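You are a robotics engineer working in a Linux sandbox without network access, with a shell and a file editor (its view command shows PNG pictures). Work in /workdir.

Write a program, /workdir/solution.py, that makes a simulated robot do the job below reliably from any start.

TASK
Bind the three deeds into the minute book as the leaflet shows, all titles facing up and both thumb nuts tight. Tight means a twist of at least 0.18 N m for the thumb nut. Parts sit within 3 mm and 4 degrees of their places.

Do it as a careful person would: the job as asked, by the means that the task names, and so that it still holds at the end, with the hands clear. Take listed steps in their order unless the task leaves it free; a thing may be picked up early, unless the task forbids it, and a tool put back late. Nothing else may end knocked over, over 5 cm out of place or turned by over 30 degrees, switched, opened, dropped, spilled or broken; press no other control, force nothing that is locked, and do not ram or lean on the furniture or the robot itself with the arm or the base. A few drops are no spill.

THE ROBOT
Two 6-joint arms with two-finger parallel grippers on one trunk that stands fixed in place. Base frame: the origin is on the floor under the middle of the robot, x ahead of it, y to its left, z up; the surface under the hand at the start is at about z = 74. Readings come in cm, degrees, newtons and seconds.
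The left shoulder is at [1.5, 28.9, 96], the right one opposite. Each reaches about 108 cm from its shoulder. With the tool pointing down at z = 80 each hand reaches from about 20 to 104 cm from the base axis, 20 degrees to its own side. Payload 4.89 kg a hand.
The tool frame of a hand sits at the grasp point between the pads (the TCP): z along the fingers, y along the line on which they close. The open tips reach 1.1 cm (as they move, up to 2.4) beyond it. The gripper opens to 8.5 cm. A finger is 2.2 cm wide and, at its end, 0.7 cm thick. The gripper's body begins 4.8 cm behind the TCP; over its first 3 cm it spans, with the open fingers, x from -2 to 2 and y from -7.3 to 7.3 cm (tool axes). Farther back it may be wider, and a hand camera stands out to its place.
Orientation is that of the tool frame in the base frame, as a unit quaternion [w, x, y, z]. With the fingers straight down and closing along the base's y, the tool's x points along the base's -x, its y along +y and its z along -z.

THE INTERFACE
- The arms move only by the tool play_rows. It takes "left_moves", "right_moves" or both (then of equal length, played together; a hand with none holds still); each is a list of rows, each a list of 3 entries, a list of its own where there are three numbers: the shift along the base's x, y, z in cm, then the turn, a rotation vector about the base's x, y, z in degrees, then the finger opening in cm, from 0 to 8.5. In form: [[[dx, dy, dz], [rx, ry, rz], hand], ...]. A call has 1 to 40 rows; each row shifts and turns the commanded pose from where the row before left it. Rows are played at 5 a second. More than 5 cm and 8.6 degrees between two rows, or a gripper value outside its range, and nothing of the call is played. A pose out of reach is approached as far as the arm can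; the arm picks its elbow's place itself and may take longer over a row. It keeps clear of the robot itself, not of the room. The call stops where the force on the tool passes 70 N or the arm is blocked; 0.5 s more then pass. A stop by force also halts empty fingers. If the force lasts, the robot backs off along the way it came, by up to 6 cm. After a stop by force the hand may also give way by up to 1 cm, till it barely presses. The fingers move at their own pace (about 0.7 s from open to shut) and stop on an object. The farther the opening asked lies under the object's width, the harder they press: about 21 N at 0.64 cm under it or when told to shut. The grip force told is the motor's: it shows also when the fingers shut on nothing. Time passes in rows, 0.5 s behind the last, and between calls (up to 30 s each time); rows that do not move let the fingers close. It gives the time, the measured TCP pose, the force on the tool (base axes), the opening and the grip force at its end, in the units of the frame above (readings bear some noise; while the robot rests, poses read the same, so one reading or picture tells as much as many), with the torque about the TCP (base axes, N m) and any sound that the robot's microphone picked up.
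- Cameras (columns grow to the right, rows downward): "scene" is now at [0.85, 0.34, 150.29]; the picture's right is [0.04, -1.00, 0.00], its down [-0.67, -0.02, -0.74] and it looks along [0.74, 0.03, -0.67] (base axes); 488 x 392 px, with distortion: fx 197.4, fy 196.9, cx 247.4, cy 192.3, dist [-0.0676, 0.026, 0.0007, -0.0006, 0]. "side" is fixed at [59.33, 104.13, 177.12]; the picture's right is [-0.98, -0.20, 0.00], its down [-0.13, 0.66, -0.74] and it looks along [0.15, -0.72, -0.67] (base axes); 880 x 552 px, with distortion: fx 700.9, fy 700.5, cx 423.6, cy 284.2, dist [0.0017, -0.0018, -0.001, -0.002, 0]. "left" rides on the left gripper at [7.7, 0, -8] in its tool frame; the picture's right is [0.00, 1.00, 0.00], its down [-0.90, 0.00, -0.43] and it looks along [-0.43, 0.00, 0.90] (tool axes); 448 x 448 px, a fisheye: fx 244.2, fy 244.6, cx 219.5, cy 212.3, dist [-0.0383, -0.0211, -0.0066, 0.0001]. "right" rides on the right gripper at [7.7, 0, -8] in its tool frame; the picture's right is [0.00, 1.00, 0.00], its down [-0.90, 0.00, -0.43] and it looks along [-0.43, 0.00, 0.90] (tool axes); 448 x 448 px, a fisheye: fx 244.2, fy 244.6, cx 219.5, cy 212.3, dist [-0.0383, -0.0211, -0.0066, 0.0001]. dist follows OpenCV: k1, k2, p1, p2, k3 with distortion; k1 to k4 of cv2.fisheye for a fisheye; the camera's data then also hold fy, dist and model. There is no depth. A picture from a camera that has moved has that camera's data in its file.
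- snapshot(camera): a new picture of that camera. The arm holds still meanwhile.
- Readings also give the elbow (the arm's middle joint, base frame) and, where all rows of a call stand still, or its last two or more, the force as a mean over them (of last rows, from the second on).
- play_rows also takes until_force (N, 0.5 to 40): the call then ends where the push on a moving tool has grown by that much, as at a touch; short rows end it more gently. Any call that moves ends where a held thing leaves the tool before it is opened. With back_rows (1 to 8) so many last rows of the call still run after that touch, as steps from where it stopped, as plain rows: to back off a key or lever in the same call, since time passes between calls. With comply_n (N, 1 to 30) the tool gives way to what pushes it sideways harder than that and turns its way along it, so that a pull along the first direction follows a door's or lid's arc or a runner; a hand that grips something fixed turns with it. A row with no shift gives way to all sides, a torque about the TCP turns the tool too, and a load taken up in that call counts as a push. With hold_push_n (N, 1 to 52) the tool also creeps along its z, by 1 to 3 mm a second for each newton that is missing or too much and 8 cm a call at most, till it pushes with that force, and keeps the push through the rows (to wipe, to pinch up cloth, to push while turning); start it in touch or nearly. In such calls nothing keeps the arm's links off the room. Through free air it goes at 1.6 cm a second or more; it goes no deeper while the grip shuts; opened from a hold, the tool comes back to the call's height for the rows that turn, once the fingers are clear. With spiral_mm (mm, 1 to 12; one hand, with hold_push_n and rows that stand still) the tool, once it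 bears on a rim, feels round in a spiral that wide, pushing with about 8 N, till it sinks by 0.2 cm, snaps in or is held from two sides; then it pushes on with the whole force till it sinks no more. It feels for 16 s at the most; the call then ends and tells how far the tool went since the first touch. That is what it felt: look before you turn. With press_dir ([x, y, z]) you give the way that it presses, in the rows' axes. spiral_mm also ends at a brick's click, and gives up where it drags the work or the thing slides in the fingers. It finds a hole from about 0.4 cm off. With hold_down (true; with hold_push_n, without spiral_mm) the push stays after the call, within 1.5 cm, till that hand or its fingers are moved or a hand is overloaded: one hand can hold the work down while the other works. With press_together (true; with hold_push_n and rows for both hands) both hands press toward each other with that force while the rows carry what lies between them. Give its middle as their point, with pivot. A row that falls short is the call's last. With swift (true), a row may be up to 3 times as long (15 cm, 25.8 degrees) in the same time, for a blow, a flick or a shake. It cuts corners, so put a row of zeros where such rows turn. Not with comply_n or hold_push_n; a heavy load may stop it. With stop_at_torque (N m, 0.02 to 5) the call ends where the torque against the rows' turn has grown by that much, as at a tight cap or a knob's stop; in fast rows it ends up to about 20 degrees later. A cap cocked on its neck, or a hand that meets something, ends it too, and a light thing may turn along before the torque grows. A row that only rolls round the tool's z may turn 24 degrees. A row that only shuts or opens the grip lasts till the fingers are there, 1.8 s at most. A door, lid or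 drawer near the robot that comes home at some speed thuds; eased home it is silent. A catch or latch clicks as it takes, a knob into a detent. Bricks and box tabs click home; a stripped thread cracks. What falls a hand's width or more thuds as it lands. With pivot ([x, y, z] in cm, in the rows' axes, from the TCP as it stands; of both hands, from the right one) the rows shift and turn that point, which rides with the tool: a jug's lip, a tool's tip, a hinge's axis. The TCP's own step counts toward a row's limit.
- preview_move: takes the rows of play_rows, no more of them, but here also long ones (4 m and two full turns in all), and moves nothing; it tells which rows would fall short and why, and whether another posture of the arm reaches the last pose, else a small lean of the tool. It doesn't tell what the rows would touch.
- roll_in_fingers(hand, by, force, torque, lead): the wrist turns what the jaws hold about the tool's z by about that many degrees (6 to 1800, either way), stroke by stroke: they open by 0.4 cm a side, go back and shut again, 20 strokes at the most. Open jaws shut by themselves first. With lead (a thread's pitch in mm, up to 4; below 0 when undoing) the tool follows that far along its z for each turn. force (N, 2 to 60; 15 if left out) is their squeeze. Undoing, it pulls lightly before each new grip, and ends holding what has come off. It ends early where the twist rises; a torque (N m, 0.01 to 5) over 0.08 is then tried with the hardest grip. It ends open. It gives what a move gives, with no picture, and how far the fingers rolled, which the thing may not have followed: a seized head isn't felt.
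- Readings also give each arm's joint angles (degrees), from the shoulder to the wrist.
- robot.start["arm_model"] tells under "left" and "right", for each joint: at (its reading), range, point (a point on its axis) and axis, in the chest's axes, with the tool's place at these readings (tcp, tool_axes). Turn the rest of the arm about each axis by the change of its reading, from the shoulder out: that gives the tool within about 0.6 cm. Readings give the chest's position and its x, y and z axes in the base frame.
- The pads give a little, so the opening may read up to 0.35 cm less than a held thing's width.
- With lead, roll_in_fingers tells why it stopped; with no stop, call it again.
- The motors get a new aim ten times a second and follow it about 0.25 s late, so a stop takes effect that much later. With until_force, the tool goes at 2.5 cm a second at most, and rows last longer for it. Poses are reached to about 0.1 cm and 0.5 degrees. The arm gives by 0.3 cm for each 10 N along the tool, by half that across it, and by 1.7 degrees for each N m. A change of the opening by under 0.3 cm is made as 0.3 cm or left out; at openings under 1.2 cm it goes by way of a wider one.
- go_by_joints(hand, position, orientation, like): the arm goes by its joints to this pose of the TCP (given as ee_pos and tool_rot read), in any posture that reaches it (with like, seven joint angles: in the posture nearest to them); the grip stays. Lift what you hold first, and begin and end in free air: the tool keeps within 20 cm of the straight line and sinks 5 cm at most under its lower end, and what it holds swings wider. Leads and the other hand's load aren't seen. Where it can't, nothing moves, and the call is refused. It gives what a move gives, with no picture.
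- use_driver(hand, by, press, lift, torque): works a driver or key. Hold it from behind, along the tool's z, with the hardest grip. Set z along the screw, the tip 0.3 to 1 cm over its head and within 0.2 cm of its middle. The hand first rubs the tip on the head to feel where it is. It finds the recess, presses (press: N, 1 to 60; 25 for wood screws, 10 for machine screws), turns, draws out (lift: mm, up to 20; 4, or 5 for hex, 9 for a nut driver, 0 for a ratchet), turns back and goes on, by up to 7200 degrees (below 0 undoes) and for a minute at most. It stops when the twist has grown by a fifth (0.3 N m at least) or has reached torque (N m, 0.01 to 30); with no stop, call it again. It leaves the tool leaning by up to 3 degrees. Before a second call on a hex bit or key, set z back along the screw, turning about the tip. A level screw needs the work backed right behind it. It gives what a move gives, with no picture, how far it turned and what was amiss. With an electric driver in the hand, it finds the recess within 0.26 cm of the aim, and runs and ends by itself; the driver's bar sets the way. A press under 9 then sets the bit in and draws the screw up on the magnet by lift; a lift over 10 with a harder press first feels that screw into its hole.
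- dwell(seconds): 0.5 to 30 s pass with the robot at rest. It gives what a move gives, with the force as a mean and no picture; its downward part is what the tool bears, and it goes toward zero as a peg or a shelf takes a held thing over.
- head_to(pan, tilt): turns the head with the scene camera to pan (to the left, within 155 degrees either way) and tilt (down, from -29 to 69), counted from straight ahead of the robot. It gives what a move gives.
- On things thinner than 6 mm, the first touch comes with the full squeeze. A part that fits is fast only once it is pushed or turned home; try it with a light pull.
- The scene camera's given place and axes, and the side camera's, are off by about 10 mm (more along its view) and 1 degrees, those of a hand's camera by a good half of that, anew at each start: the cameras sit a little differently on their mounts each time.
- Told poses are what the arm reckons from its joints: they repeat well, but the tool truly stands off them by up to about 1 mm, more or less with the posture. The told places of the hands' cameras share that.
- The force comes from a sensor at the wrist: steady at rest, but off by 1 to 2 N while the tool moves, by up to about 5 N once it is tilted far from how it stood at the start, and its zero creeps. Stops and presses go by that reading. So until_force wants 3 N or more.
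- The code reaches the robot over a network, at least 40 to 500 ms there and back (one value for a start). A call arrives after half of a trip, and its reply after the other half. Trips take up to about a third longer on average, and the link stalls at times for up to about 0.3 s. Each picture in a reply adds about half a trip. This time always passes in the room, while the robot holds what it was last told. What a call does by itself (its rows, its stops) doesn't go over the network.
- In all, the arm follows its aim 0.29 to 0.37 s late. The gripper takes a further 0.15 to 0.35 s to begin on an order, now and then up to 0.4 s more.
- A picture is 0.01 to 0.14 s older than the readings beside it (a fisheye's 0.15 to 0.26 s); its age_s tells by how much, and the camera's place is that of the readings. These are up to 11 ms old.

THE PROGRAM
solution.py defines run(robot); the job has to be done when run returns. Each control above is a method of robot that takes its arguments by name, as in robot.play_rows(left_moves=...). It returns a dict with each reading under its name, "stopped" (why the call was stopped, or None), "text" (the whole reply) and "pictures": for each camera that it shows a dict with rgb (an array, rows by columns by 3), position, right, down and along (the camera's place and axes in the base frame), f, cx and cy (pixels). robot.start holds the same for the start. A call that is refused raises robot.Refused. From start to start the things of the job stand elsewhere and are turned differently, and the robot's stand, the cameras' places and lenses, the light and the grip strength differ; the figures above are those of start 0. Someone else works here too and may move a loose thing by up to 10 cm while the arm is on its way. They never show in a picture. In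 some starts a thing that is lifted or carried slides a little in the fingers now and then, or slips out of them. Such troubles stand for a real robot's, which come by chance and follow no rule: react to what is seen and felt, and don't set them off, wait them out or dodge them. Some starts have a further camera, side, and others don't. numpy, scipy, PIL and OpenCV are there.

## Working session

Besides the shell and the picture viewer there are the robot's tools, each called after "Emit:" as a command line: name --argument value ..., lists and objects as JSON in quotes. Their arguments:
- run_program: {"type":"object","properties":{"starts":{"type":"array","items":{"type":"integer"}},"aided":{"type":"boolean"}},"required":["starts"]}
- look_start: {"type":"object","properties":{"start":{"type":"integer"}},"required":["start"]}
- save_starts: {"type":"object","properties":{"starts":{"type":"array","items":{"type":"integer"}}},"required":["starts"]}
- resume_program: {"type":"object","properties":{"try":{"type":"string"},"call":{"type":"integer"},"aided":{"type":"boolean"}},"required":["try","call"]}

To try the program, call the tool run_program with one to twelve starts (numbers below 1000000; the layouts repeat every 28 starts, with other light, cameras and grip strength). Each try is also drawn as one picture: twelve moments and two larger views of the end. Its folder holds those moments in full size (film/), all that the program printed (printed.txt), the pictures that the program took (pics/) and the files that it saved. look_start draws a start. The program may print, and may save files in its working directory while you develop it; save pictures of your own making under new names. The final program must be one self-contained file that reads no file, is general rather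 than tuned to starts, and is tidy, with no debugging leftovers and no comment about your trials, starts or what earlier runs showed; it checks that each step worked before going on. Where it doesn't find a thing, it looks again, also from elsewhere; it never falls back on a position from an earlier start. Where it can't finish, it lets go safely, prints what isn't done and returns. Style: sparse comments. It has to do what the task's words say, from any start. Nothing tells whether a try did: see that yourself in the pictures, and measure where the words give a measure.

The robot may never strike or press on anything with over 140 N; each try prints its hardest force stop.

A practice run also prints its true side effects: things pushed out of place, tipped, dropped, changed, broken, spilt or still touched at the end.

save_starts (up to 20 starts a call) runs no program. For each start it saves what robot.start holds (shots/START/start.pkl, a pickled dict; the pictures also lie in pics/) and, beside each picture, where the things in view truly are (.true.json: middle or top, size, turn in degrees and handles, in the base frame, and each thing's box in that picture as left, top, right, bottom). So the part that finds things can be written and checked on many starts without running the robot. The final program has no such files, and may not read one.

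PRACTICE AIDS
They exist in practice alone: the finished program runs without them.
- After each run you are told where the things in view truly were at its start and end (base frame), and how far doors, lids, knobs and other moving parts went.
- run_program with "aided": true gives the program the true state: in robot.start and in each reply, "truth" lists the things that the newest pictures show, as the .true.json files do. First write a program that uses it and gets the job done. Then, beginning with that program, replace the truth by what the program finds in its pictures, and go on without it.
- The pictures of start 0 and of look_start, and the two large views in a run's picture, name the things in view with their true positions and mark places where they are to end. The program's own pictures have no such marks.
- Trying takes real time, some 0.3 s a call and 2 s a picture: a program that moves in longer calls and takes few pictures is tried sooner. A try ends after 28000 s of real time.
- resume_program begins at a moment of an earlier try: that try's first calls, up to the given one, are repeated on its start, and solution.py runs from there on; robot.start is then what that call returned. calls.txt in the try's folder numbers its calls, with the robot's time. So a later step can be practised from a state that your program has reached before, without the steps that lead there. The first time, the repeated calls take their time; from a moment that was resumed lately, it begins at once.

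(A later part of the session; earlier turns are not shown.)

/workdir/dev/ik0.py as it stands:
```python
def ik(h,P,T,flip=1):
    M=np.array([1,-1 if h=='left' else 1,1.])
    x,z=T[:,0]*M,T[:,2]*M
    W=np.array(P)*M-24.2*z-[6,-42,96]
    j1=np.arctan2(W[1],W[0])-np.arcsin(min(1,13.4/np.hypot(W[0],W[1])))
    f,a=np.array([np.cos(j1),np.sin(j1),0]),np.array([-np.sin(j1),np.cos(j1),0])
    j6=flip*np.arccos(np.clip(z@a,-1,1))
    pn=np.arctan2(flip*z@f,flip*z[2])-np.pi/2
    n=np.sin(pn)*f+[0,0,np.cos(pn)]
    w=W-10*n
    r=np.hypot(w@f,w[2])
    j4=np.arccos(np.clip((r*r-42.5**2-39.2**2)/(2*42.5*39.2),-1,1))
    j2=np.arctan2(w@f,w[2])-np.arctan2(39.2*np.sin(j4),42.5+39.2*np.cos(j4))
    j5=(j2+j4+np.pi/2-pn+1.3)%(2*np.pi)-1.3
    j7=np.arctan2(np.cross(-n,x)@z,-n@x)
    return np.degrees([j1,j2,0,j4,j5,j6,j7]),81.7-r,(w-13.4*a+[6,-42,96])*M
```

```bash
cd /workdir && cat src/a_base.py src/b_arm.py
```

```text
"""Binds the three deeds into the minute book. Lengths in cm, angles in degrees, base frame."""
import cv2
import numpy as np
from scipy.ndimage import gaussian_filter1d, map_coordinates
from scipy.optimize import least_squares
from scipy.spatial.transform import Rotation

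TABLE, BOARD, POST_TOP = 74.0, 79.4, 83.4
POSTS = np.array([[9.3, -4, 0], [9.3, 4, 0]])
UP = np.array([0, 0, 1.0])
DOWN = np.diag([-1.0, 1, -1])
EYE = np.array([7.7, 0, -8])
EYE_AXES = np.array([[0, -.9026, -.4305], [1, 0, 0], [0, -.4305, .9026]])


class Trouble(Exception):
    pass


def rot(x=0, y=0, z=0):
    return Rotation.from_rotvec([x, y, z], degrees=True).as_matrix()


def turn_of(R):
    return Rotation.from_matrix(R).as_rotvec(degrees=True)


def heading(v):
    return np.degrees(np.arctan2(v[1], v[0]))


def at(point, z):
    return np.array([point[0], point[1], z])


def leaning(azimuth, tilt, roll=0):
    """Tool axes with the fingers tilted from straight down toward the azimuth."""
    return rot(z=azimuth) @ rot(y=-tilt) @ rot(z=roll) @ DOWN


def norm(v):
    return np.linalg.norm(v, axis=-1)


class Arm:
    """An arm with its commanded pose (P, T), its finger opening and its camera."""

    def __init__(self, robot, name):
        self.robot, self.name = robot, name
        self.side = 1 if name == 'right' else -1
        self.base = np.array([6, -42 * self.side, 96])
        self.reply, self.gap, self.mount = robot.start, 8.5, np.zeros(6)
        self.P, self.T = self.measured()

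    def read(self, key):
        return np.array(self.reply[f'{self.name}_{key}'])

    def measured(self):
        return self.read('ee_pos'), Rotation.from_quat(np.roll(self.read('tool_rot'), -1)).as_matrix()

    def solve(self, P, T, flip=1):
        """Joint angles, reach to spare and height of the forearm's end; flip picks the wrist's posture."""
        mirror = np.array([1, self.side, 1])
        x, z = T[:, 0] * mirror, T[:, 2] * mirror
        wrist = (P - self.base) * mirror - 24.2 * z
        pan = np.arctan2(wrist[1], wrist[0]) - np.arcsin(min(1, 13.4 / norm(wrist[:2])))
        ahead, aside = np.array([np.cos(pan), np.sin(pan), 0]), np.array([-np.sin(pan), np.cos(pan), 0])
        pitch = np.arctan2(flip * z @ ahead, flip * z[2]) - np.pi / 2
        link = np.sin(pitch) * ahead + np.cos(pitch) * UP
        end = wrist - 10 * link
        span = np.hypot(end @ ahead, end[2])
        elbow = np.arccos(np.clip((span ** 2 - 42.5 ** 2 - 39.2 ** 2) / (2 * 42.5 * 39.2), -1, 1))
        lift = np.arctan2(end @ ahead, end[2]) - np.arctan2(39.2 * np.sin(elbow), 42.5 + 39.2 * np.cos(elbow))
        joints = [pan, lift, 0, elbow, (lift + elbow + np.pi / 2 - pitch + 1.3) % (2 * np.pi) - 1.3,
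                  flip * np.arccos(np.clip(z @ aside, -1, 1)), np.arctan2(np.cross(x, link) @ z, -link @ x)]
        return np.degrees(joints), 81.7 - span, end[2] + 96

    def spare(self, P, T, flip=1):
        return self.solve(P, T, flip)[1]

    def bearing(self, point):
        return heading(point - self.base)

    def move(self, *way, gap=None, step=4.0, turn=7.5, **options):
        """Goes straight through the poses; returns whether it got to the last one."""
        self.gap = self.gap if gap is None else gap
        (P, T), (P0, T0), rows = (self.P, self.T), (self.P, self.T), []
        for P1, T1 in way:
            spin = turn_of(T1 @ T0.T)
            n = max(1, int(np.ceil(max(norm(P1 - P0) / step, norm(spin) / turn) - 1e-6)))
            for k in np.arange(1, n + 1) / n:
                by = np.round(P0 + k * (P1 - P0) - P, 2)
                about = np.round(turn_of(rot(*k * spin) @ T0 @ T.T), 1)
                rows.append([by.tolist(), about.tolist(), self.gap])
                P, T = P + by, rot(*about) @ T
            P0, T0 = P1, T1
        for i in range(0, len(rows), 40):
            self.reply = self.robot.play_rows(**{f'{self.name}_moves': rows[i:i + 40]}, **options)
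            if self.reply['stopped'] or 'out of reach' in self.reply['text']:
                self.P, self.T = self.measured()
                return False
        self.P, self.T = P, T
        return True

    def shift(self, by, **options):
        return self.move((self.P + by, self.T), **options)

    def travel(self, *way, **options):
        """A move through free air, which has to arrive."""
        for _ in range(3):
            if self.move(*way, **options):
                P, T = self.measured()
                if norm(P - self.P) < .3 and norm(turn_of(T @ self.T.T)) < .9:
                    return
                self.P, self.T, way = P, T, way[-1:]
            else:
                break
        raise Trouble(f'the {self.name} arm did not get through')

    def settle(self, within=.07):
        """Trims the hand, free of load, onto its commanded pose."""
        goal = self.P, self.T
        for _ in range(4):
            P, T = self.measured()
            askew = norm(turn_of(T @ goal[1].T)) > .45
            if norm(P - goal[0]) < within and not askew:
                break
            self.P, self.T = P, T if askew else goal[1]
            self.move(goal)

    def grip(self, gap):
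        self.move((self.P, self.T), (self.P, self.T), gap=gap)
        return float(self.read('finger_gap'))

    def look(self):
        return View(self.robot.snapshot(camera=self.name)['pictures'][self.name], self.mount)
```

```bash
cd /workdir && cat src/c_view.py src/d_marks.py
```

```text
class View:
    """A picture from a hand's fisheye; mount corrects the camera's told place and axes."""

    def __init__(self, picture, mount):
        self.rgb = picture['rgb'].astype(np.float32)
        self.told = np.array(picture['position'])
        self.told_axes = Rotation.from_matrix(np.c_[picture['right'], picture['down'], picture['along']]).as_matrix()
        self.focal = np.array([picture['f'], picture['fy']])
        self.middle = np.array([picture['cx'], picture['cy']])
        self.lens = [*picture['dist'][::-1], 1]
        self.remount(mount)

    def remount(self, mount):
        self.eye, self.axes = self.told + self.told_axes @ mount[:3], self.told_axes @ rot(*mount[3:])

    def pixels(self, points):
        c = (points - self.eye) @ self.axes
        r = norm(c[..., :2]) + 1e-9
        angle = np.minimum(np.arctan2(r, c[..., 2]), 1.25)
        return c[..., :2] * (angle * np.polyval(self.lens, angle ** 2) / r)[..., None] * self.focal + self.middle

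    def onto(self, points, z):
        """Where the lines of sight through the points meet the height z."""
        ray = points - self.eye
        return self.eye + ray * ((z - self.eye[2]) / ray[..., 2:])

    def flat(self, centre, R, half, res):
        """The patch of a plane round centre: rows run along R's x, columns along its y."""
        a, b = (np.arange(-round(h / res), round(h / res) + 1) * res for h in half)
        uv = self.pixels(centre + a[:, None, None] * R[:, 0] + b[:, None] * R[:, 1]).astype(np.float32)
        return cv2.remap(self.rgb, uv[..., 0], uv[..., 1], cv2.INTER_CUBIC).clip(0, 255)


def board_outline(pose):
    """Points on the back board's edge and their outward normals; pose is x, y, z, yaw."""
    points, normals = [], []
    for s in (1, -1):
        for y in np.linspace(-14.6, 14.6, 30):
            points.append([11 * s, y, 0])
            normals.append([s, 0, 0])
        for x in np.linspace(-10.3, 10.3, 22):
            points.append([x, 15.35 * s, 0])
            normals.append([0, s, 0])
    R = rot(z=pose[3])
    return pose[:3] + np.array(points) @ R.T, np.array(normals) @ R.T


def trace_edge(view, points, normals, reach):
    """The steepest fall from cream to brass within reach (pixels) of each outline point."""
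    uv = view.pixels(points)
    along = view.pixels(points + .05 * np.cross(normals, UP)) - uv
    along /= norm(along)[:, None] + 1e-9
    out = along[:, ::-1] * [1, -1]
    out *= np.sign(((view.pixels(points + .05 * normals) - uv) * out).sum(1))[:, None]
    steps = np.arange(-reach - 2, reach + 2.01, .25)
    lines = [uv[:, None] + steps[:, None] * out[:, None] + k * along[:, None] for k in (-1.5, -.5, .5, 1.5)]
    profile = np.mean([map_coordinates(view.rgb[..., 2], line.T[::-1], order=1).T for line in lines], 0)
    fall = -4 * gaussian_filter1d(profile, 2.5, axis=1, order=1)
    i, n = fall[:, 8:-8].argmax(1) + 8, np.arange(len(uv))
    a, b, c = fall[n, i - 1], fall[n, i], fall[n, i + 1]
    offset = steps[i] + .25 * np.clip(.5 * (a - c) / (a - 2 * b + c - 1e-9), -1, 1)
    good = (b > 6) & (i > 8) & (i < len(steps) - 9) & (norm(uv - view.middle) < 205)
    return uv + offset[:, None] * out, out, good


def fit_board(views, pose, fixed=False):
    """The board's pose and the camera's mount that fit the board's outline in all views."""
    x = np.r_[pose, np.zeros(7)]
    for reach in (9, 6, 3, 2):
        seen = []
        for view in views:
            view.remount(x[4:10])
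            seen.append(trace_edge(view, *board_outline(x[:4]), reach))

        def misfit(x):
            points, errors = board_outline(x[:4])[0], []
            for view, (uv, out, good) in zip(views, seen):
                view.remount(x[4:10])
                errors.append((((view.pixels(points) - uv) * out).sum(1) + x[10])[good])
            return np.r_[np.concatenate(errors), .5 * x[4:], (x[:4] - pose) * ([3, 3, 30, 3] if fixed else [0, 0, 30, 0])]

        fit = least_squares(misfit, x, loss='soft_l1' if reach > 3 else 'cauchy', f_scale=.4)
        x = fit.x
    return x[:4], x[4:10], np.sum(np.abs(fit.fun) < .6) / len(views)


FINE = .02
RADIUS = np.hypot(*np.mgrid[-35:36, -35:36]) * FINE


def mean_over(image, mask):
    return cv2.filter2D(image, -1, mask.astype(np.float32) / mask.sum())


def best_pair(scores, centre, R, swing):
    """The two points 8 cm apart, within swing of R's y, that score best together, and the lower score."""
    rows, cols = scores[0].shape
    best = (-np.inf,)
    for across in range(-round(swing / FINE), round(swing / FINE) + 1, 4):
        apart = round(np.sqrt((8 / FINE) ** 2 - across ** 2))
        a, b = max(0, -across), rows - max(0, across)
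        both = np.minimum(scores[0][a:b, :-apart], scores[1][a + across:b + across, apart:])
        i, j = np.unravel_index(both.argmax(), both.shape)
        if both[i, j] > best[0]:
            best = both[i, j], (i + a, j), (i + a + across, j + apart)
    points = []
    for score, (i, j) in zip(scores, best[1:]):
        i, j = max(i - 7, 0), max(j - 7, 0)
        near = score[i:i + 15, j:j + 15]
        di, dj = np.unravel_index(near.argmax(), near.shape)
        points.append(centre + R @ [i + di - rows // 2, j + dj - cols // 2, 0] * FINE)
    return np.array(points), best[0]


def find_holes(view, centre, R, reach):
    """A part's two holes in the plane through centre, or None."""
    patch = cv2.GaussianBlur(view.flat(centre, R, (reach + .7, reach + 4.7), FINE), (0, 0), 1.5)
    ground = cv2.medianBlur(patch.astype(np.uint8), 75).astype(np.float32)
    odd = np.minimum(norm(np.log((patch + 10) / (ground + 10))) / .5, 1)
    score = mean_over(odd, RADIUS < .35) - mean_over(odd, (RADIUS > .38) & (RADIUS < .6))
    score = score[30:-30, 30:-30]
    points, quality = best_pair([score, score], centre, R, min(reach, 2))
    return points if quality > .25 and abs(norm(points[1] - points[0]) - 8) < .25 else None


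def find_tips(view, centre, R, reach=.6):
    """The posts' grey tips over a coloured plate, or None. Only the side away from the shaft is a clean edge."""
    patch = cv2.GaussianBlur(view.flat(centre, R, (reach + .7, reach + 4.7), FINE), (0, 0), 1.5)
    ground = cv2.medianBlur(patch.astype(np.uint8), 75).astype(np.float32)
    grey = np.clip(np.log((patch + 10) / (ground + 10)).max(2) / .45, 0, 1)
    scores = []
    for post in centre + (POSTS - POSTS.mean(0)) @ R.T:
        away = (post - view.onto(post - 2 * UP, post[2])) @ R
        outer = np.tensordot(away[:2] / (norm(away) + 1e-6), np.mgrid[-35:36, -35:36], 1) * FINE > -.1
        scores.append((mean_over(grey, RADIUS < .25) - mean_over(grey, (RADIUS > .27) & (RADIUS < .5) & outer))[30:-30, 30:-30])
    points, quality = best_pair(scores, centre, R, .3)
    return points if quality > .2 and abs(norm(points[1] - points[0]) - 8) < .25 else None
```

```bash
cd /workdir && for f in dev/dbg.py dev/lib3.py dev/lib4.py dev/lib5.py dev/lib6.py dev/e15.py dev/lay.py dev/t4.py dev/rect.py dev/mont.py; do echo "#### $f"; cat $f; done
```

```text
#### dev/dbg.py
import pickle as _pk, time as _time
np.set_printoptions(precision=2, suppress=True, linewidth=220)
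_N=[0];TRUTH={};VERB=[True]
_move=Arm.move
def _mv(s,*way,**kw):
    ok=_move(s,*way,**kw);r=s.reply;h=s.name
    for t in r.get('truth') or []: TRUTH[t['name']]=t
    if VERB[0] or not ok:
        P,T=s.measured()
        print('t=%.0f'%r['time'],h[0],P,'dP',P-s.P,'dR',turn_of(T@s.T.T).round(1),'F',r[h+'_contact_force'],'M',r[h+'_torque'],'g',r[h+'_finger_gap'],r[h+'_grip_force'],*(['q',np.round(r[h+'_joint angles']).astype(int)] if VERB[0]==2 or not ok else []),
          '' if ok else [l for l in r['text'].split('\n') if not l.startswith(('left_','right_','time','chest','head','left joints','right joints','stops so'))],*[l for l in r['text'].split('\n') if ok and not l.startswith(('left_','right_','time','chest','head','left joints','right joints','stops so'))])
    return ok
Arm.move=_mv
def _look(s,name=''):
    r=s.robot.snapshot(camera=s.name);p=r['pictures'][s.name]
    for t in r.get('truth') or []: TRUTH[t['name']]=t
    n='v%03d%s'%(_N[0],name);_N[0]+=1
    _pk.dump({'pic':p,'mount':s.mount,'P':s.P,'T':s.T,'hand':s.name,'truth':r.get('truth')},open(n+'.pkl','wb'))
    cv2.imwrite(n+'.png',p['rgb'][:,:,::-1]);return View(p,s.mount)
Arm.look=_look
def side(robot,name):
    r=robot.snapshot(camera='side');cv2.imwrite(name+'.png',r['pictures']['side']['rgb'][:,:,::-1])
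    return r.get('truth')
def tell(robot,key,name='side'):
    for t in side(robot,name) or []:
        if key in t['name']: print('    ',t['name'],t['centre'],t['yaw'],t['tilt'],t['foot_top_z'])
#### dev/lib3.py
def aimed(arm,target,T,distance,up=12):
    ray=T@EYE_AXES@[0,-np.sin(np.radians(up)),np.cos(np.radians(up))]
    P=target-distance*ray-T@EYE;P[2]=max(P[2],103)
    back=rot(z=arm.bearing(P))[:,0]
    while arm.spare(P,T)<2: P=P-back
    return P,T
def watch_pose(arm,post):
    best=None
    for az in range(-45,46,5):
        for tilt in (25,30,35,40,45):
            T=leaning(az,tilt,180)
            for roll in (155,165,175,-175,-165):
                T=leaning(az,tilt,roll)
                for back in range(14):
                    P=post+[0,0,20]-back*rot(z=az)[:,0]-T@EYE
                    q,spare,low=arm.solve(P,T)
                    if spare>1.5: break
                if spare>1.5 and low>105 and 0<q[6]<170:
                    cost=back+.02*abs(az)+.02*tilt+.02*(180-abs(roll))
                    if best is None or cost<best[0]: best=(cost,P,az,tilt,roll)
    print('watch',best)
    return best[1:]
def park(arm): return np.array([55,-50*arm.side,112.]),DOWN
def cross_way(arm):
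    way=[]
    for ph in np.arange(0,113,7.):
        T=rot(x=arm.side*ph)@DOWN
        way.append((np.array([50,-28.6*arm.side,102+44*max(np.cos(np.radians(ph)),.25)])+24.2*T[:,2],T))
    return way
def watch_way(arm,P,az,tilt,roll):
    roll=roll%360 if arm.name=='left' else -(-roll%360)
    p0=park(arm)[0];p1=P-8*rot(z=az)[:,0];p1[2]=108
    return [(p0+(p1-p0)*k,leaning(az*k,tilt*k,roll*k)) for k in(.33,.67,1)]+[(P,leaning(az,tilt,roll))]
def lay(arm,eye,c,yaw,top,thick,wide,al,book,B):
    post=book+B@[9.3,0,4]
    Td=leaning(yaw,al);u=rot(z=yaw)[:,0];G=at(c,top)+Td[:,2]
    arm.travel((G+[0,0,10]-3*u,Td),gap=3);arm.move((G,Td),step=2);arm.grip(0)
    way=[]
    for dz in(3,7,12,17,22,26):
        k=0
        while arm.spare(G+[0,0,dz]-k*u,Td)<1: k+=.5
        way.append((G+[0,0,dz]-k*u,Td))
    arm.travel(*way,*cross_way(arm))
    Tp=B@rot(y=4)@rot(z=-arm.side*al)@rot(y=-90)@rot(z=-90*arm.side)@DOWN
    H=Td.T@(at(c,top-wide+(1.2 if thick>.5 else 1.7))-G)
    P=post+[0,0,1.2]-Tp@H
    arm.travel((P+[-6,0,20],Tp),(P+[-6,0,1],Tp),step=3,turn=6)
    ww=watch_way(eye,*watch_pose(eye,post));eye.travel(*ww);eye.look('posts')
    arm.travel((P,Tp),step=2)
    for i in range(5):
        v=eye.look('holes');Pm,Tm=arm.measured();z=(Pm+Tm@H)[2]+thick/2
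        Hs=find_holes(v,at(post,z),B,2.2);m=Hs.mean(0);a=heading(B.T@(Hs[1]-Hs[0]))-90
        print('   holes',B.T@(m-post),'yaw %.2f'%a,norm(Hs[1]-Hs[0]))
        if abs(a)<.4 and norm((m-post)[:2])<.08 and i: break
        R=rot(z=-a if abs(a)>.4 else 0);goal=at(post,POST_TOP+thick+.3)
        arm.move((goal+R@(arm.P-m),R@arm.T))
    M0=(B.T@arm.read('torque'))[1]
    for dz in (.65,.4,.4,.4):
        arm.shift([0,0,-dz],step=.25);P0=arm.P
        for k in range(1,35):
            dM=M0-(B.T@arm.read('torque'))[1];print('%.2f'%dM,end=' ')
            if dM<.25: break
            r=.076*k**.5;arm.move((P0+rot(z=360*r/.15)@[r,0,0],arm.T))
        print();eye.look('down')
    arm.grip(thick+.6);arm.shift(B@[-4.5,0,0],step=.5);eye.look('laid')
    eye.travel(*ww[-2::-1],park(eye))
    arm.travel((arm.P+B@[-3,0,0],Tp),(arm.P+[-6,0,20],Tp),*cross_way(arm)[::-1],park(arm))
#### dev/lib4.py
def tip(gap): return np.interp(gap,[0,2,3,4,6,8.5],[2.4,2.33,2.27,2.17,1.85,1.1])
def pinch(spot,T,gap):
    c=np.array([[x,y,tip(gap)] for x in(-1.1,1.1) for y in(-gap/2,gap/2)])@T.T
    low=c[np.argsort(c[:,2])]
    w=np.exp(-(c[:,2]-low[0,2])/.35);P=spot-(c*w[:,None]).sum(0)/w.sum()
    y=T[:,1];P=P-y*((P-spot)@y)
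    return P+[0,0,spot[2]-(P[2]+low[0,2])]
#### dev/lib5.py
def feel_down(arm,depths,loaded):
    for dz in depths:
        arm.shift([0,0,-dz],step=.25);P0=arm.P
        for k in range(1,40):
            if not loaded(): break
            r=.076*k**.5;arm.move((P0+rot(z=360*r/.15)@[r,0,0],arm.T))
        print('feel',dz,k)
def nutz(robot,arm):
    r=robot.snapshot(camera=arm.name)
    return [(t['centre'],t['yaw'],t['tilt']) for t in r['truth'] if 'nut' in t['name'] and t['centre'][0]>85]
def prelude(robot):
    L,R=Arm(robot,'left'),Arm(robot,'right');L.gap=0
    L.mount=np.array([-0.48,-0.09,-0.06,0.31,0.52,-0.17]);R.mount=np.array([0.18,-0.42,0.07,0.04,-0.5,-0.31])
    book,B=np.array([79.5,28.6,BOARD]),rot(z=1.0);top=81.6;post=book+B@[9.3,0,4]
    L.shift([-.05,-.1,0]);z0=L.measured()[0][2]-L.P[2]
    feel_down(L,(.7,.3,.3,.3,.3),lambda:L.measured()[0][2]-L.P[2]-z0>.14)
    L.grip(3.5);L.travel((L.P+[0,0,6],L.T))
    n=np.array([81.8,20.7,0])
    T=leaning(0,35);P=pinch(at(n,top+.35),T,2.5)
    L.travel((at(n,93),DOWN),(P+[0,0,2],T),gap=3.8);L.move((P,T),step=1);L.grip(0)
    Q=pinch(at(post+B@[0,-4,0],POST_TOP+.35+.5),T,2.5)
    L.travel((at(P,Q[2]+1),T),(Q+[0,0,1],T),(Q,T))
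    return L,R,post+B@[0,-4,0],Q,T
#### dev/lib6.py
def setup(robot):
    global L,p
    L=Arm(robot,'left');L.gap=0;p=np.array([88.8,24.72,83.4])
def about(a,per=8):
    P,T=L.P,L.T;n=int(np.ceil(abs(a)/per))
    return [(at(p,0)+rot(z=a*k/n)@(P-at(p,0)),rot(z=a*k/n)@T) for k in range(1,n+1)]
def yaw():
    r=L.robot.snapshot(camera='side')
    return [t['yaw'] for t in r['truth'] if 'nut' in t['name'] and t['centre'][0]>85]
def yaw0(): return [t['yaw'] for t in L.reply.get('truth') or [] if 'nut' in t['name'] and t['centre'][0]>85]
def mz(n=4):
    m=[L.read('torque')[2]]
    for i in range(n): L.reply=L.robot.dwell(seconds=.5);m.append(L.read('torque')[2])
    return np.array(m)
def goto(T,z=82.85,gap=3.3):
    L.grip(gap);P=pinch(at(p,z),T,2.5);L.move((P,T));L.settle(.1)
def undo(T):
    goto(T);L.grip(0);L.move(*about(50,per=6));print('undone',yaw())
#### dev/e15.py
def run(robot):
    VERB[0]=0;setup(robot)
    goto(leaning(40,0));L.grip(0);print('base',mz(8).round(2),yaw(),L.read('grip_force'))
    for k in range(22):
        L.move(*about(-4));m=mz(2);print(k,m.round(2),m.mean().round(3),yaw0(),L.read('contact_force'))
    print('vertical hard',yaw())
    undo(leaning(-25,0));goto(leaning(40,0));L.grip(2.38);print(L.read('grip_force'));L.move(*about(-80,per=4));print('vertical weak',yaw(),L.read('grip_force'))
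    undo(leaning(-25,0));goto(leaning(40,35));L.grip(2.38);print(L.read('grip_force'));L.move(*about(-80,per=4));print('tilted weak',yaw(),L.read('grip_force'))
    L.grip(3.3);T=leaning(30,35)
    for F in (20,30,45):
        L.move((pinch(at(p,84.7)+[0,0,0],T,1.9),T));L.grip(1.9);L.move((L.P+[0,0,-1],T),step=.2,until_force=5)
        L.move((L.P,T),(L.P,T),(L.P,T),(L.P,T),*about(-50,per=3),hold_push_n=F,press_dir=[0,0,-1]);print('top',F,yaw(),L.read('contact_force'),L.read('torque'),L.read('finger_gap'),L.reply['stopped'],L.reply['text'][-200:])
        L.P,L.T=L.measured();L.move((at(L.P,87.5),L.T))
    L.move((L.P,DOWN));goto(DOWN)
    r=robot.roll_in_fingers(hand='left',by=90,force=60,torque=.45,lead=1);print(r['text'][-500:],yaw())
#### dev/lay.py
import json,glob,numpy as np
def layout(L):
    th={'nuts':[]}
    for s in (L,L+28,L+56):
      for f in glob.glob(f'/workdir/shots/{s}/pics/*.true.json'):
        for t in json.load(open(f))['things']:
            if t['name']=='thumb nut':
                if all(np.hypot(*(np.array(t['centre'])-n)[:2])>1 for n in th['nuts']): th['nuts'].append(np.array(t['centre']))
            else: th[t['name'].split()[0]]=(np.array(t['centre']),t['yaw'])
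    if 'back' not in th: th['back']=(np.array([81.3,27.0,81.2]),-88)
    return th
#### dev/t4.py
import sys;sys.path.insert(0,'/workdir/dev')
exec(open('/workdir/dev/lib0.py').read());exec(open('/workdir/dev/ik0.py').read())
from lay import layout
for L in range(28):
    th=layout(L);c,yaw=th['back'];B=rot([0,0,yaw+90])
    post=np.r_[(c+B@[9.3,0,0])[:2],83.5]
    out='%2d book %.1f %.1f %d'%(L,c[0],c[1],yaw+90)
    for h,by in(('left',42),('right',-42)):
        best=None
        for az in range(-75,76,5):
          for tilt in range(25,86,5):
            T=rot([0,0,az])@rot([0,-tilt,0])@rot([0,0,180])@DN
            u=rot([0,0,az])[:,0]
            for back in range(0,20):
                eye=post+[0,0,19]-back*u
                P=eye-T@CAM
                ray=(post-eye)/np.linalg.norm(post-eye);off=np.degrees(np.arcsin(ray@(T@CAX[:,1])))
                if off>18 or off<-35: continue
                if max(ik(h,P,T,f)[1] for f in(1,))>1.5:
                    sc=back+.01*abs(az)+.01*tilt
                    if best is None or sc<best[0]: best=(sc,back,az,tilt,off)
                    break
        out+=' | %s back %s az %s tilt %s off %.0f'%(h,*best[1:]) if best else ' | none'
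    out+=' | bar %s %s nuts %s'%(th['clamp'][0][:2],th['clamp'][1],[n[:2].tolist() for n in th['nuts']]) if 'clamp' in th else ''
    print(out)
#### dev/rect.py
import sys,glob
exec(open('/workdir/src/a_base.py').read());exec(open('/workdir/src/c_view.py').read())
import pickle
def load(f):
    d=pickle.load(open(f,'rb'));v=View(d['pic'],d['mount']);v.d=d;v.name=f.split('/')[-1][:-4];return v
def sheet(ims,cols,out,names=None):
    H=max(i.shape[0] for i in ims)+2;W=max(i.shape[1] for i in ims)+2
    M=np.zeros((-(-len(ims)//cols)*H,cols*W,3),np.uint8)
    for k,i in enumerate(ims):
        i=np.ascontiguousarray(i.clip(0,255).astype(np.uint8))
        if i.ndim==2: i=cv2.cvtColor(i,cv2.COLOR_GRAY2RGB)
        if names: cv2.putText(i,names[k],(3,12),0,.4,(255,0,255),1)
        M[k//cols*H:k//cols*H+i.shape[0],k%cols*W:k%cols*W+i.shape[1]]=i
    cv2.imwrite(out,M[:,:,::-1])
#### dev/mont.py
import sys,cv2,numpy as np
# mont.py out cols scale files...
out,cols,sc=sys.argv[1],int(sys.argv[2]),float(sys.argv[3])
ims=[]
for f in sys.argv[4:]:
    crop=None
    if ':' in f: f,c=f.split(':');crop=list(map(int,c.split(',')))
    im=cv2.imread(f)
    if im is None: print('missing',f);continue
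    if crop: im=im[crop[1]:crop[3],crop[0]:crop[2]]
    im=cv2.resize(im,None,fx=sc,fy=sc,interpolation=cv2.INTER_CUBIC if sc>1 else cv2.INTER_AREA)
    p=f.split('/')
    cv2.putText(im,(p[1]+' ' if p[0]=='runs' else '')+p[-1][:-4],(3,14),0,0.45,(255,0,255),1)
    ims.append(im)
H=max(i.shape[0] for i in ims);W=max(i.shape[1] for i in ims)
rows=-(-len(ims)//cols)
M=np.zeros((rows*H,cols*W,3),np.uint8)
for k,i in enumerate(ims): M[k//cols*H:k//cols*H+i.shape[0],k%cols*W:k%cols*W+i.shape[1]]=i
cv2.imwrite(out,M)
```

```bash
cd /workdir && python dev/t4.py; ls runs; ls runs/020_start30; cat start0/pics/000_scene.json | head -60
```

```text
 0 book 86.4 4.0 -5 | left back 0 az 0 tilt 25 off -0 | right back 0 az 0 tilt 25 off -0 | bar [67.6 12.8] -95.0 nuts [[86.3, 48.9], [88.4, -16.8]]
 1 book 83.2 19.9 1 | left back 0 az 0 tilt 25 off -0 | right back 2 az 25 tilt 40 off 8 | bar [66.1 20.5] 109.0 nuts [[71.5, 39.9], [91.0, 1.9]]
 2 book 79.5 28.6 1 | left back 0 az 0 tilt 25 off -0 | right back 4 az 40 tilt 45 off 8 | bar [63.9 30.1] -86.0 nuts [[73.7, 48.6], [58.2, 20.3]]
 3 book 83.1 16.4 -2 | left back 0 az 0 tilt 25 off -0 | right back 0 az 20 tilt 40 off 15 | bar [65.2 17.5] -83.0 nuts [[68.8, 38.7], [63.7, -0.2]]
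 4 book 81.3 6.2 -5 | left back 0 az 0 tilt 25 off -0 | right back 0 az 0 tilt 25 off -0 | bar [64.6  4. ] -103.0 nuts [[72.3, 27.5], [66.8, -12.1]]
 5 book 88.9 24.2 4 | left back 0 az 0 tilt 25 off -0 | right back 9 az 35 tilt 45 off -6 | bar [72.2 26.6] -60.0 nuts [[67.3, 50.2], [89.6, 4.0]]
 6 book 85.3 16.3 -5 | left back 0 az 0 tilt 25 off -0 | right back 1 az 25 tilt 40 off 11 | bar [67.1 13.8] 74.0 nuts [[70.7, 31.2], [83.5, -5.2]]
 7 book 86.5 20.2 -5 | left back 0 az 0 tilt 25 off -0 | right back 4 az 30 tilt 40 off 3 | bar [69.2 24.6] -116.0 nuts [[95.4, 63.7], [68.4, 8.2]]
 8 book 79.0 29.4 3 | left back 0 az 0 tilt 25 off -0 | right back 5 az 35 tilt 35 off -5 | bar [61.4 23.4] -76.0 nuts [[61.0, 50.8], [67.9, -0.7]]
 9 book 84.1 25.1 -1 | left back 0 az 0 tilt 25 off -0 | right back 6 az 30 tilt 35 off -8 | bar [68.5 19.9] 95.0 nuts [[66.7, 6.6], [88.6, 4.5]]
10 book 83.4 23.6 1 | left back 0 az 0 tilt 25 off -0 | right back 4 az 35 tilt 40 off 3 | bar [66.3 12. ] -97.0 nuts [[66.1, 34.6], [87.2, 4.0]]
11 book 87.2 13.1 -3 | left back 0 az 0 tilt 25 off -0 | right back 1 az 25 tilt 40 off 11 | bar [71.1 17. ] -92.0 nuts [[83.5, 33.9], [75.5, -7.3]]
12 book 84.2 1.9 -7 | left back 0 az 0 tilt 25 off -0 | right back 0 az 0 tilt 25 off -0 | bar [67.4  8.3] 78.0 nuts [[69.3, 25.8], [66.5, -4.3]]
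13 book 82.2 23.6 -2 | left back 0 az 0 tilt 25 off -0 | right back 3 az 30 tilt 40 off 6 | bar [66.5 24.4] -87.0 nuts [[73.7, 43.8], [63.3, 9.5]]
14 book 79.2 19.7 6 | left back 0 az 0 tilt 25 off -0 | right back 0 az 20 tilt 35 off 10 | bar [62.2 17.9] -71.0 nuts [[58.2, 45.7], [75.0, -26.9]]
15 book 82.8 12.1 1 | left back 0 az 0 tilt 25 off -0 | right back 0 az 5 tilt 30 off 5 | bar [67.6 23.5] -77.0 nuts [[65.1, -3.7], [86.1, -6.9]]
16 book 89.5 17.2 -4 | left back 0 az 0 tilt 25 off -0 | right back 5 az 25 tilt 45 off 5 | bar [72.7 13.8] -101.0 nuts [[75.5, 34.6], [70.0, 2.4]]
17 book 82.5 3.8 -4 | left back 0 az 0 tilt 25 off -0 | right back 0 az 0 tilt 25 off -0 | bar [72.4 23.4] 179.0 nuts [[66.0, -4.2], [66.4, 11.0]]
18 book 86.9 25.0 3 | left back 0 az 0 tilt 25 off -0 | right back 8 az 30 tilt 45 off -3 | bar [71.2 12.8] -112.0 nuts [[93.2, 46.0], [85.0, 3.6]]
19 book 81.3 27.0 2 | left back 0 az 0 tilt 25 off -0 | right back 5 az 30 tilt 40 off -0 | bar [66.4 33.4] 90.0 nuts [[61.4, 37.3], [64.5, 13.3]]
20 book 82.8 23.9 -1 | left back 0 az 0 tilt 25 off -0 | right back 4 az 35 tilt 35 off -2 | bar [66.  31.1] 93.0 nuts [[66.8, 45.0], [79.5, -20.3]]
21 book 81.1 17.8 6 | left back 0 az 0 tilt 25 off -0 | right back 0 az 20 tilt 40 off 15 | bar [63.  18.9] 75.0 nuts [[63.3, 35.3], [65.2, -3.3]]
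22 book 87.9 15.9 -5 | left back 0 az 0 tilt 25 off -0 | right back 3 az 25 tilt 40 off 6 | bar [72.  9.] -99.0 nuts [[71.6, 38.3], [66.8, 5.8]]
23 book 83.6 17.7 -1 | left back 0 az 0 tilt 25 off -0 | right back 1 az 20 tilt 45 off 16 | bar [66.6  2.2] -114.0 nuts [[71.6, 38.7], [84.2, -4.0]]
24 book 85.3 11.6 0 | left back 0 az 0 tilt 25 off -0 | right back 0 az 10 tilt 40 off 15 | bar [68.4  2.7] -77.0 nuts [[72.5, 31.2], [91.4, -34.6]]
25 book 83.5 1.6 -6 | left back 0 az 0 tilt 25 off -0 | right back 0 az 0 tilt 25 off -0 | bar [66.3 17.6] 102.0 nuts [[79.2, 22.6], [80.5, -17.4]]
26 book 82.3 5.5 -6 | left back 0 az 0 tilt 25 off -0 | right back 0 az 0 tilt 25 off -0 | bar [66.   6.2] 77.0 nuts [[89.2, 25.5], [63.5, -5.4]]
27 book 86.7 14.2 1 | left back 0 az 0 tilt 25 off -0 | right back 2 az 20 tilt 40 off 8 | bar [71.6 12.5] -89.0 nuts [[67.3, 12.1], [67.3, 3.2]]
003_start0
004_start2
006_start2
007_start2
008_start2
009_start2
010_start2
011_start2
012_start2
013_start2
014_start2
015_start2
016_start30
017_start30
018_start30
019_start30
020_start30
calls.txt
film
film.png
pics
printed.txt
solution.py
{"position": [0.85, 0.34, 150.29], "right": [0.0369, -0.9993, 0.0], "down": [-0.6716, -0.0248, -0.7405], "along": [0.74, 0.0273, -0.6721], "f": 197.4, "cx": 247.4, "cy": 192.3, "fy": 196.9, "dist": [-0.0676, 0.026, 0.0007, -0.0006, 0], "model": "radial", "age_s": 0.027}
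```

View /workdir/start0/pics/000_side.png

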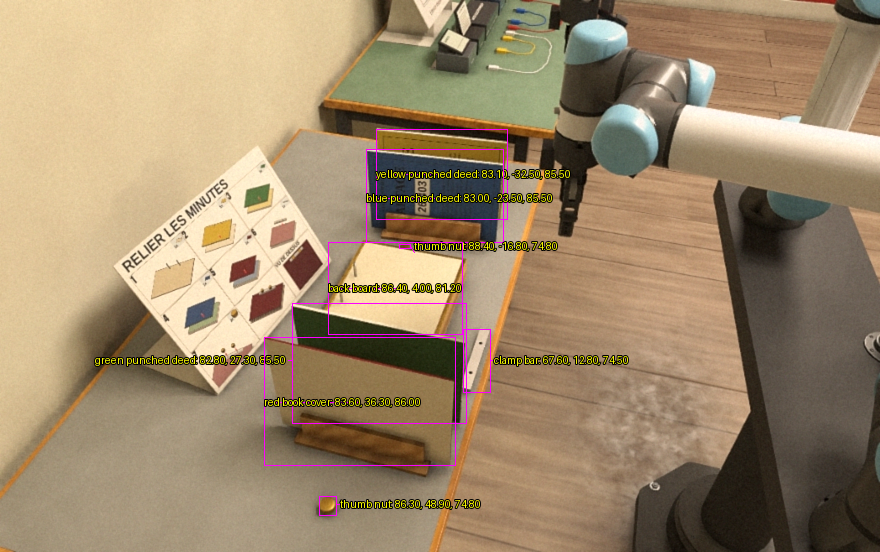

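View /workdir/start0/pics/000_scene.png

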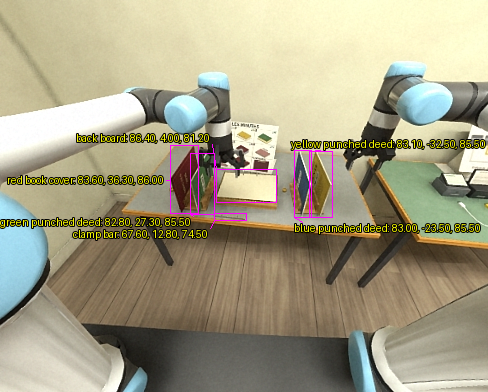

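```bash
cd /workdir && python dev/mont.py w/m.png 4 0.8 shots/0/pics/000_left.png shots/0/pics/000_right.png shots/5/pics/000_left.png shots/5/pics/000_right.png shots/7/pics/000_left.png shots/7/pics/000_right.png shots/14/pics/000_left.png shots/14/pics/000_right.png; ls shots/5/pics; cat shots/5/pics/000_left.true.json | head -50; grep -n "aimed" dev/e*.py | head; cat dev/e9.py
```

```text
000_left.json
000_left.png
000_left.true.json
000_right.json
000_right.png
000_right.true.json
000_scene.json
000_scene.png
000_scene.true.json
000_side.json
000_side.png
000_side.true.json
{"time_s": 0.0, "things": [{"name": "yellow punched deed", "centre": [89.1, -13.3, 85.5], "size": [29.7, 21.0, 0.6], "yaw": 3.0, "tilt": 90, "foot_top_z": [75.0, 96.0], "box": [-30, 195, 44, 352]}, {"name": "green punched deed", "centre": [86.1, 51.2, 85.5], "size": [29.7, 21.0, 0.6], "yaw": 173.0, "tilt": 90, "foot_top_z": [75.0, 96.0], "box": [276, 171, 404, 383]}, {"name": "blue punched deed", "centre": [88.6, -4.3, 85.5], "size": [29.7, 21.0, 0.6], "yaw": 3.0, "tilt": 90, "foot_top_z": [75.0, 96.0], "box": [-23, 189, 93, 358]}, {"name": "red book cover", "centre": [87.3, 60.2, 86.0], "size": [30.7, 22.0, 0.4], "yaw": 173.0, "tilt": 90, "foot_top_z": [75.0, 97.0], "box": [346, 179, 444, 353]}, {"name": "clamp bar", "centre": [72.2, 26.6, 74.5], "size": [16.0, 2.0, 1.0], "yaw": -60.0, "tilt": 0, "foot_top_z": [74.0, 75.0], "box": [135, 145, 221, 203]}, {"name": "thumb nut", "centre": [67.3, 50.2, 74.8], "size": [2.5, 2.5, 1.6], "yaw": -144.0, "tilt": 0, "foot_top_z": [74.0, 75.6], "box": [310, 140, 328, 159]}, {"name": "thumb nut", "centre": [89.6, 4.0, 74.8], "size": [2.5, 2.5, 1.6], "yaw": 20.0, "tilt": 0, "foot_top_z": [74.0, 75.6], "box": [78, 250, 88, 263]}, {"name": "back board", "centre":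 [88.9, 24.2, 81.2], "size": [30.7, 22.0, 4.4], "yaw": -86.0, "tilt": 0, "foot_top_z": [79.0, 83.4], "box": [77, 212, 254, 324]}, {"name": "deed holder", "centre": [86.7, 55.7, 77.0], "size": [15.0, 24.0, 6.0], "yaw": -97.0, "tilt": 0, "foot_top_z": [74.0, 80.0], "box": [278, 184, 365, 305]}]}dev/e11.py:16:            p=aimed(arm,pose[:3],leaning(az,tilt,roll),d)
dev/e8.py:15:def aimed(arm,target,T,distance,up=12):
dev/e8.py:89:            p=aimed(arm,pose[:3],leaning(az,tilt,roll),d)
def run(robot):
    VERB[0]=1
    L,R=Arm(robot,'left'),Arm(robot,'right')
    L.mount=np.array([-0.11,-0.05,0.94,-0.31,0.18,-0.21]);R.mount=np.array([-0.3,0.21,0.25,-0.04,0.14,-0.6])
    book,B=np.array([79.45,28.6,BOARD]),rot(z=.8)
    for k in range(3):
        try:
            lay(L,R,[81.5,67.4],-3,97,.4,22,0,book,B);break
        except Trouble as e: print(e);L.look('slip');tell(robot,'red')
    tell(robot,'red')
    VERB[0]=0
    L.travel((np.array([55,20,112.]),DOWN))
    T=rot(y=-90)@DOWN
    T=np.c_[[0,0,0],[0,0,0],[0,0,0]]
    R.travel((np.array([58,-12,112.]),leaning(90,50,0)))
    L.travel((np.array([58,18,110.]),leaning(90,0,0)))
    for g in (8.5,4,3,2,.5):
        L.grip(g);R.look('g%d'%(g*10))
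    L.travel((L.P,DOWN));R.look('gside');print(L.measured())
    R.travel(park(R));L.travel(park(L))
```

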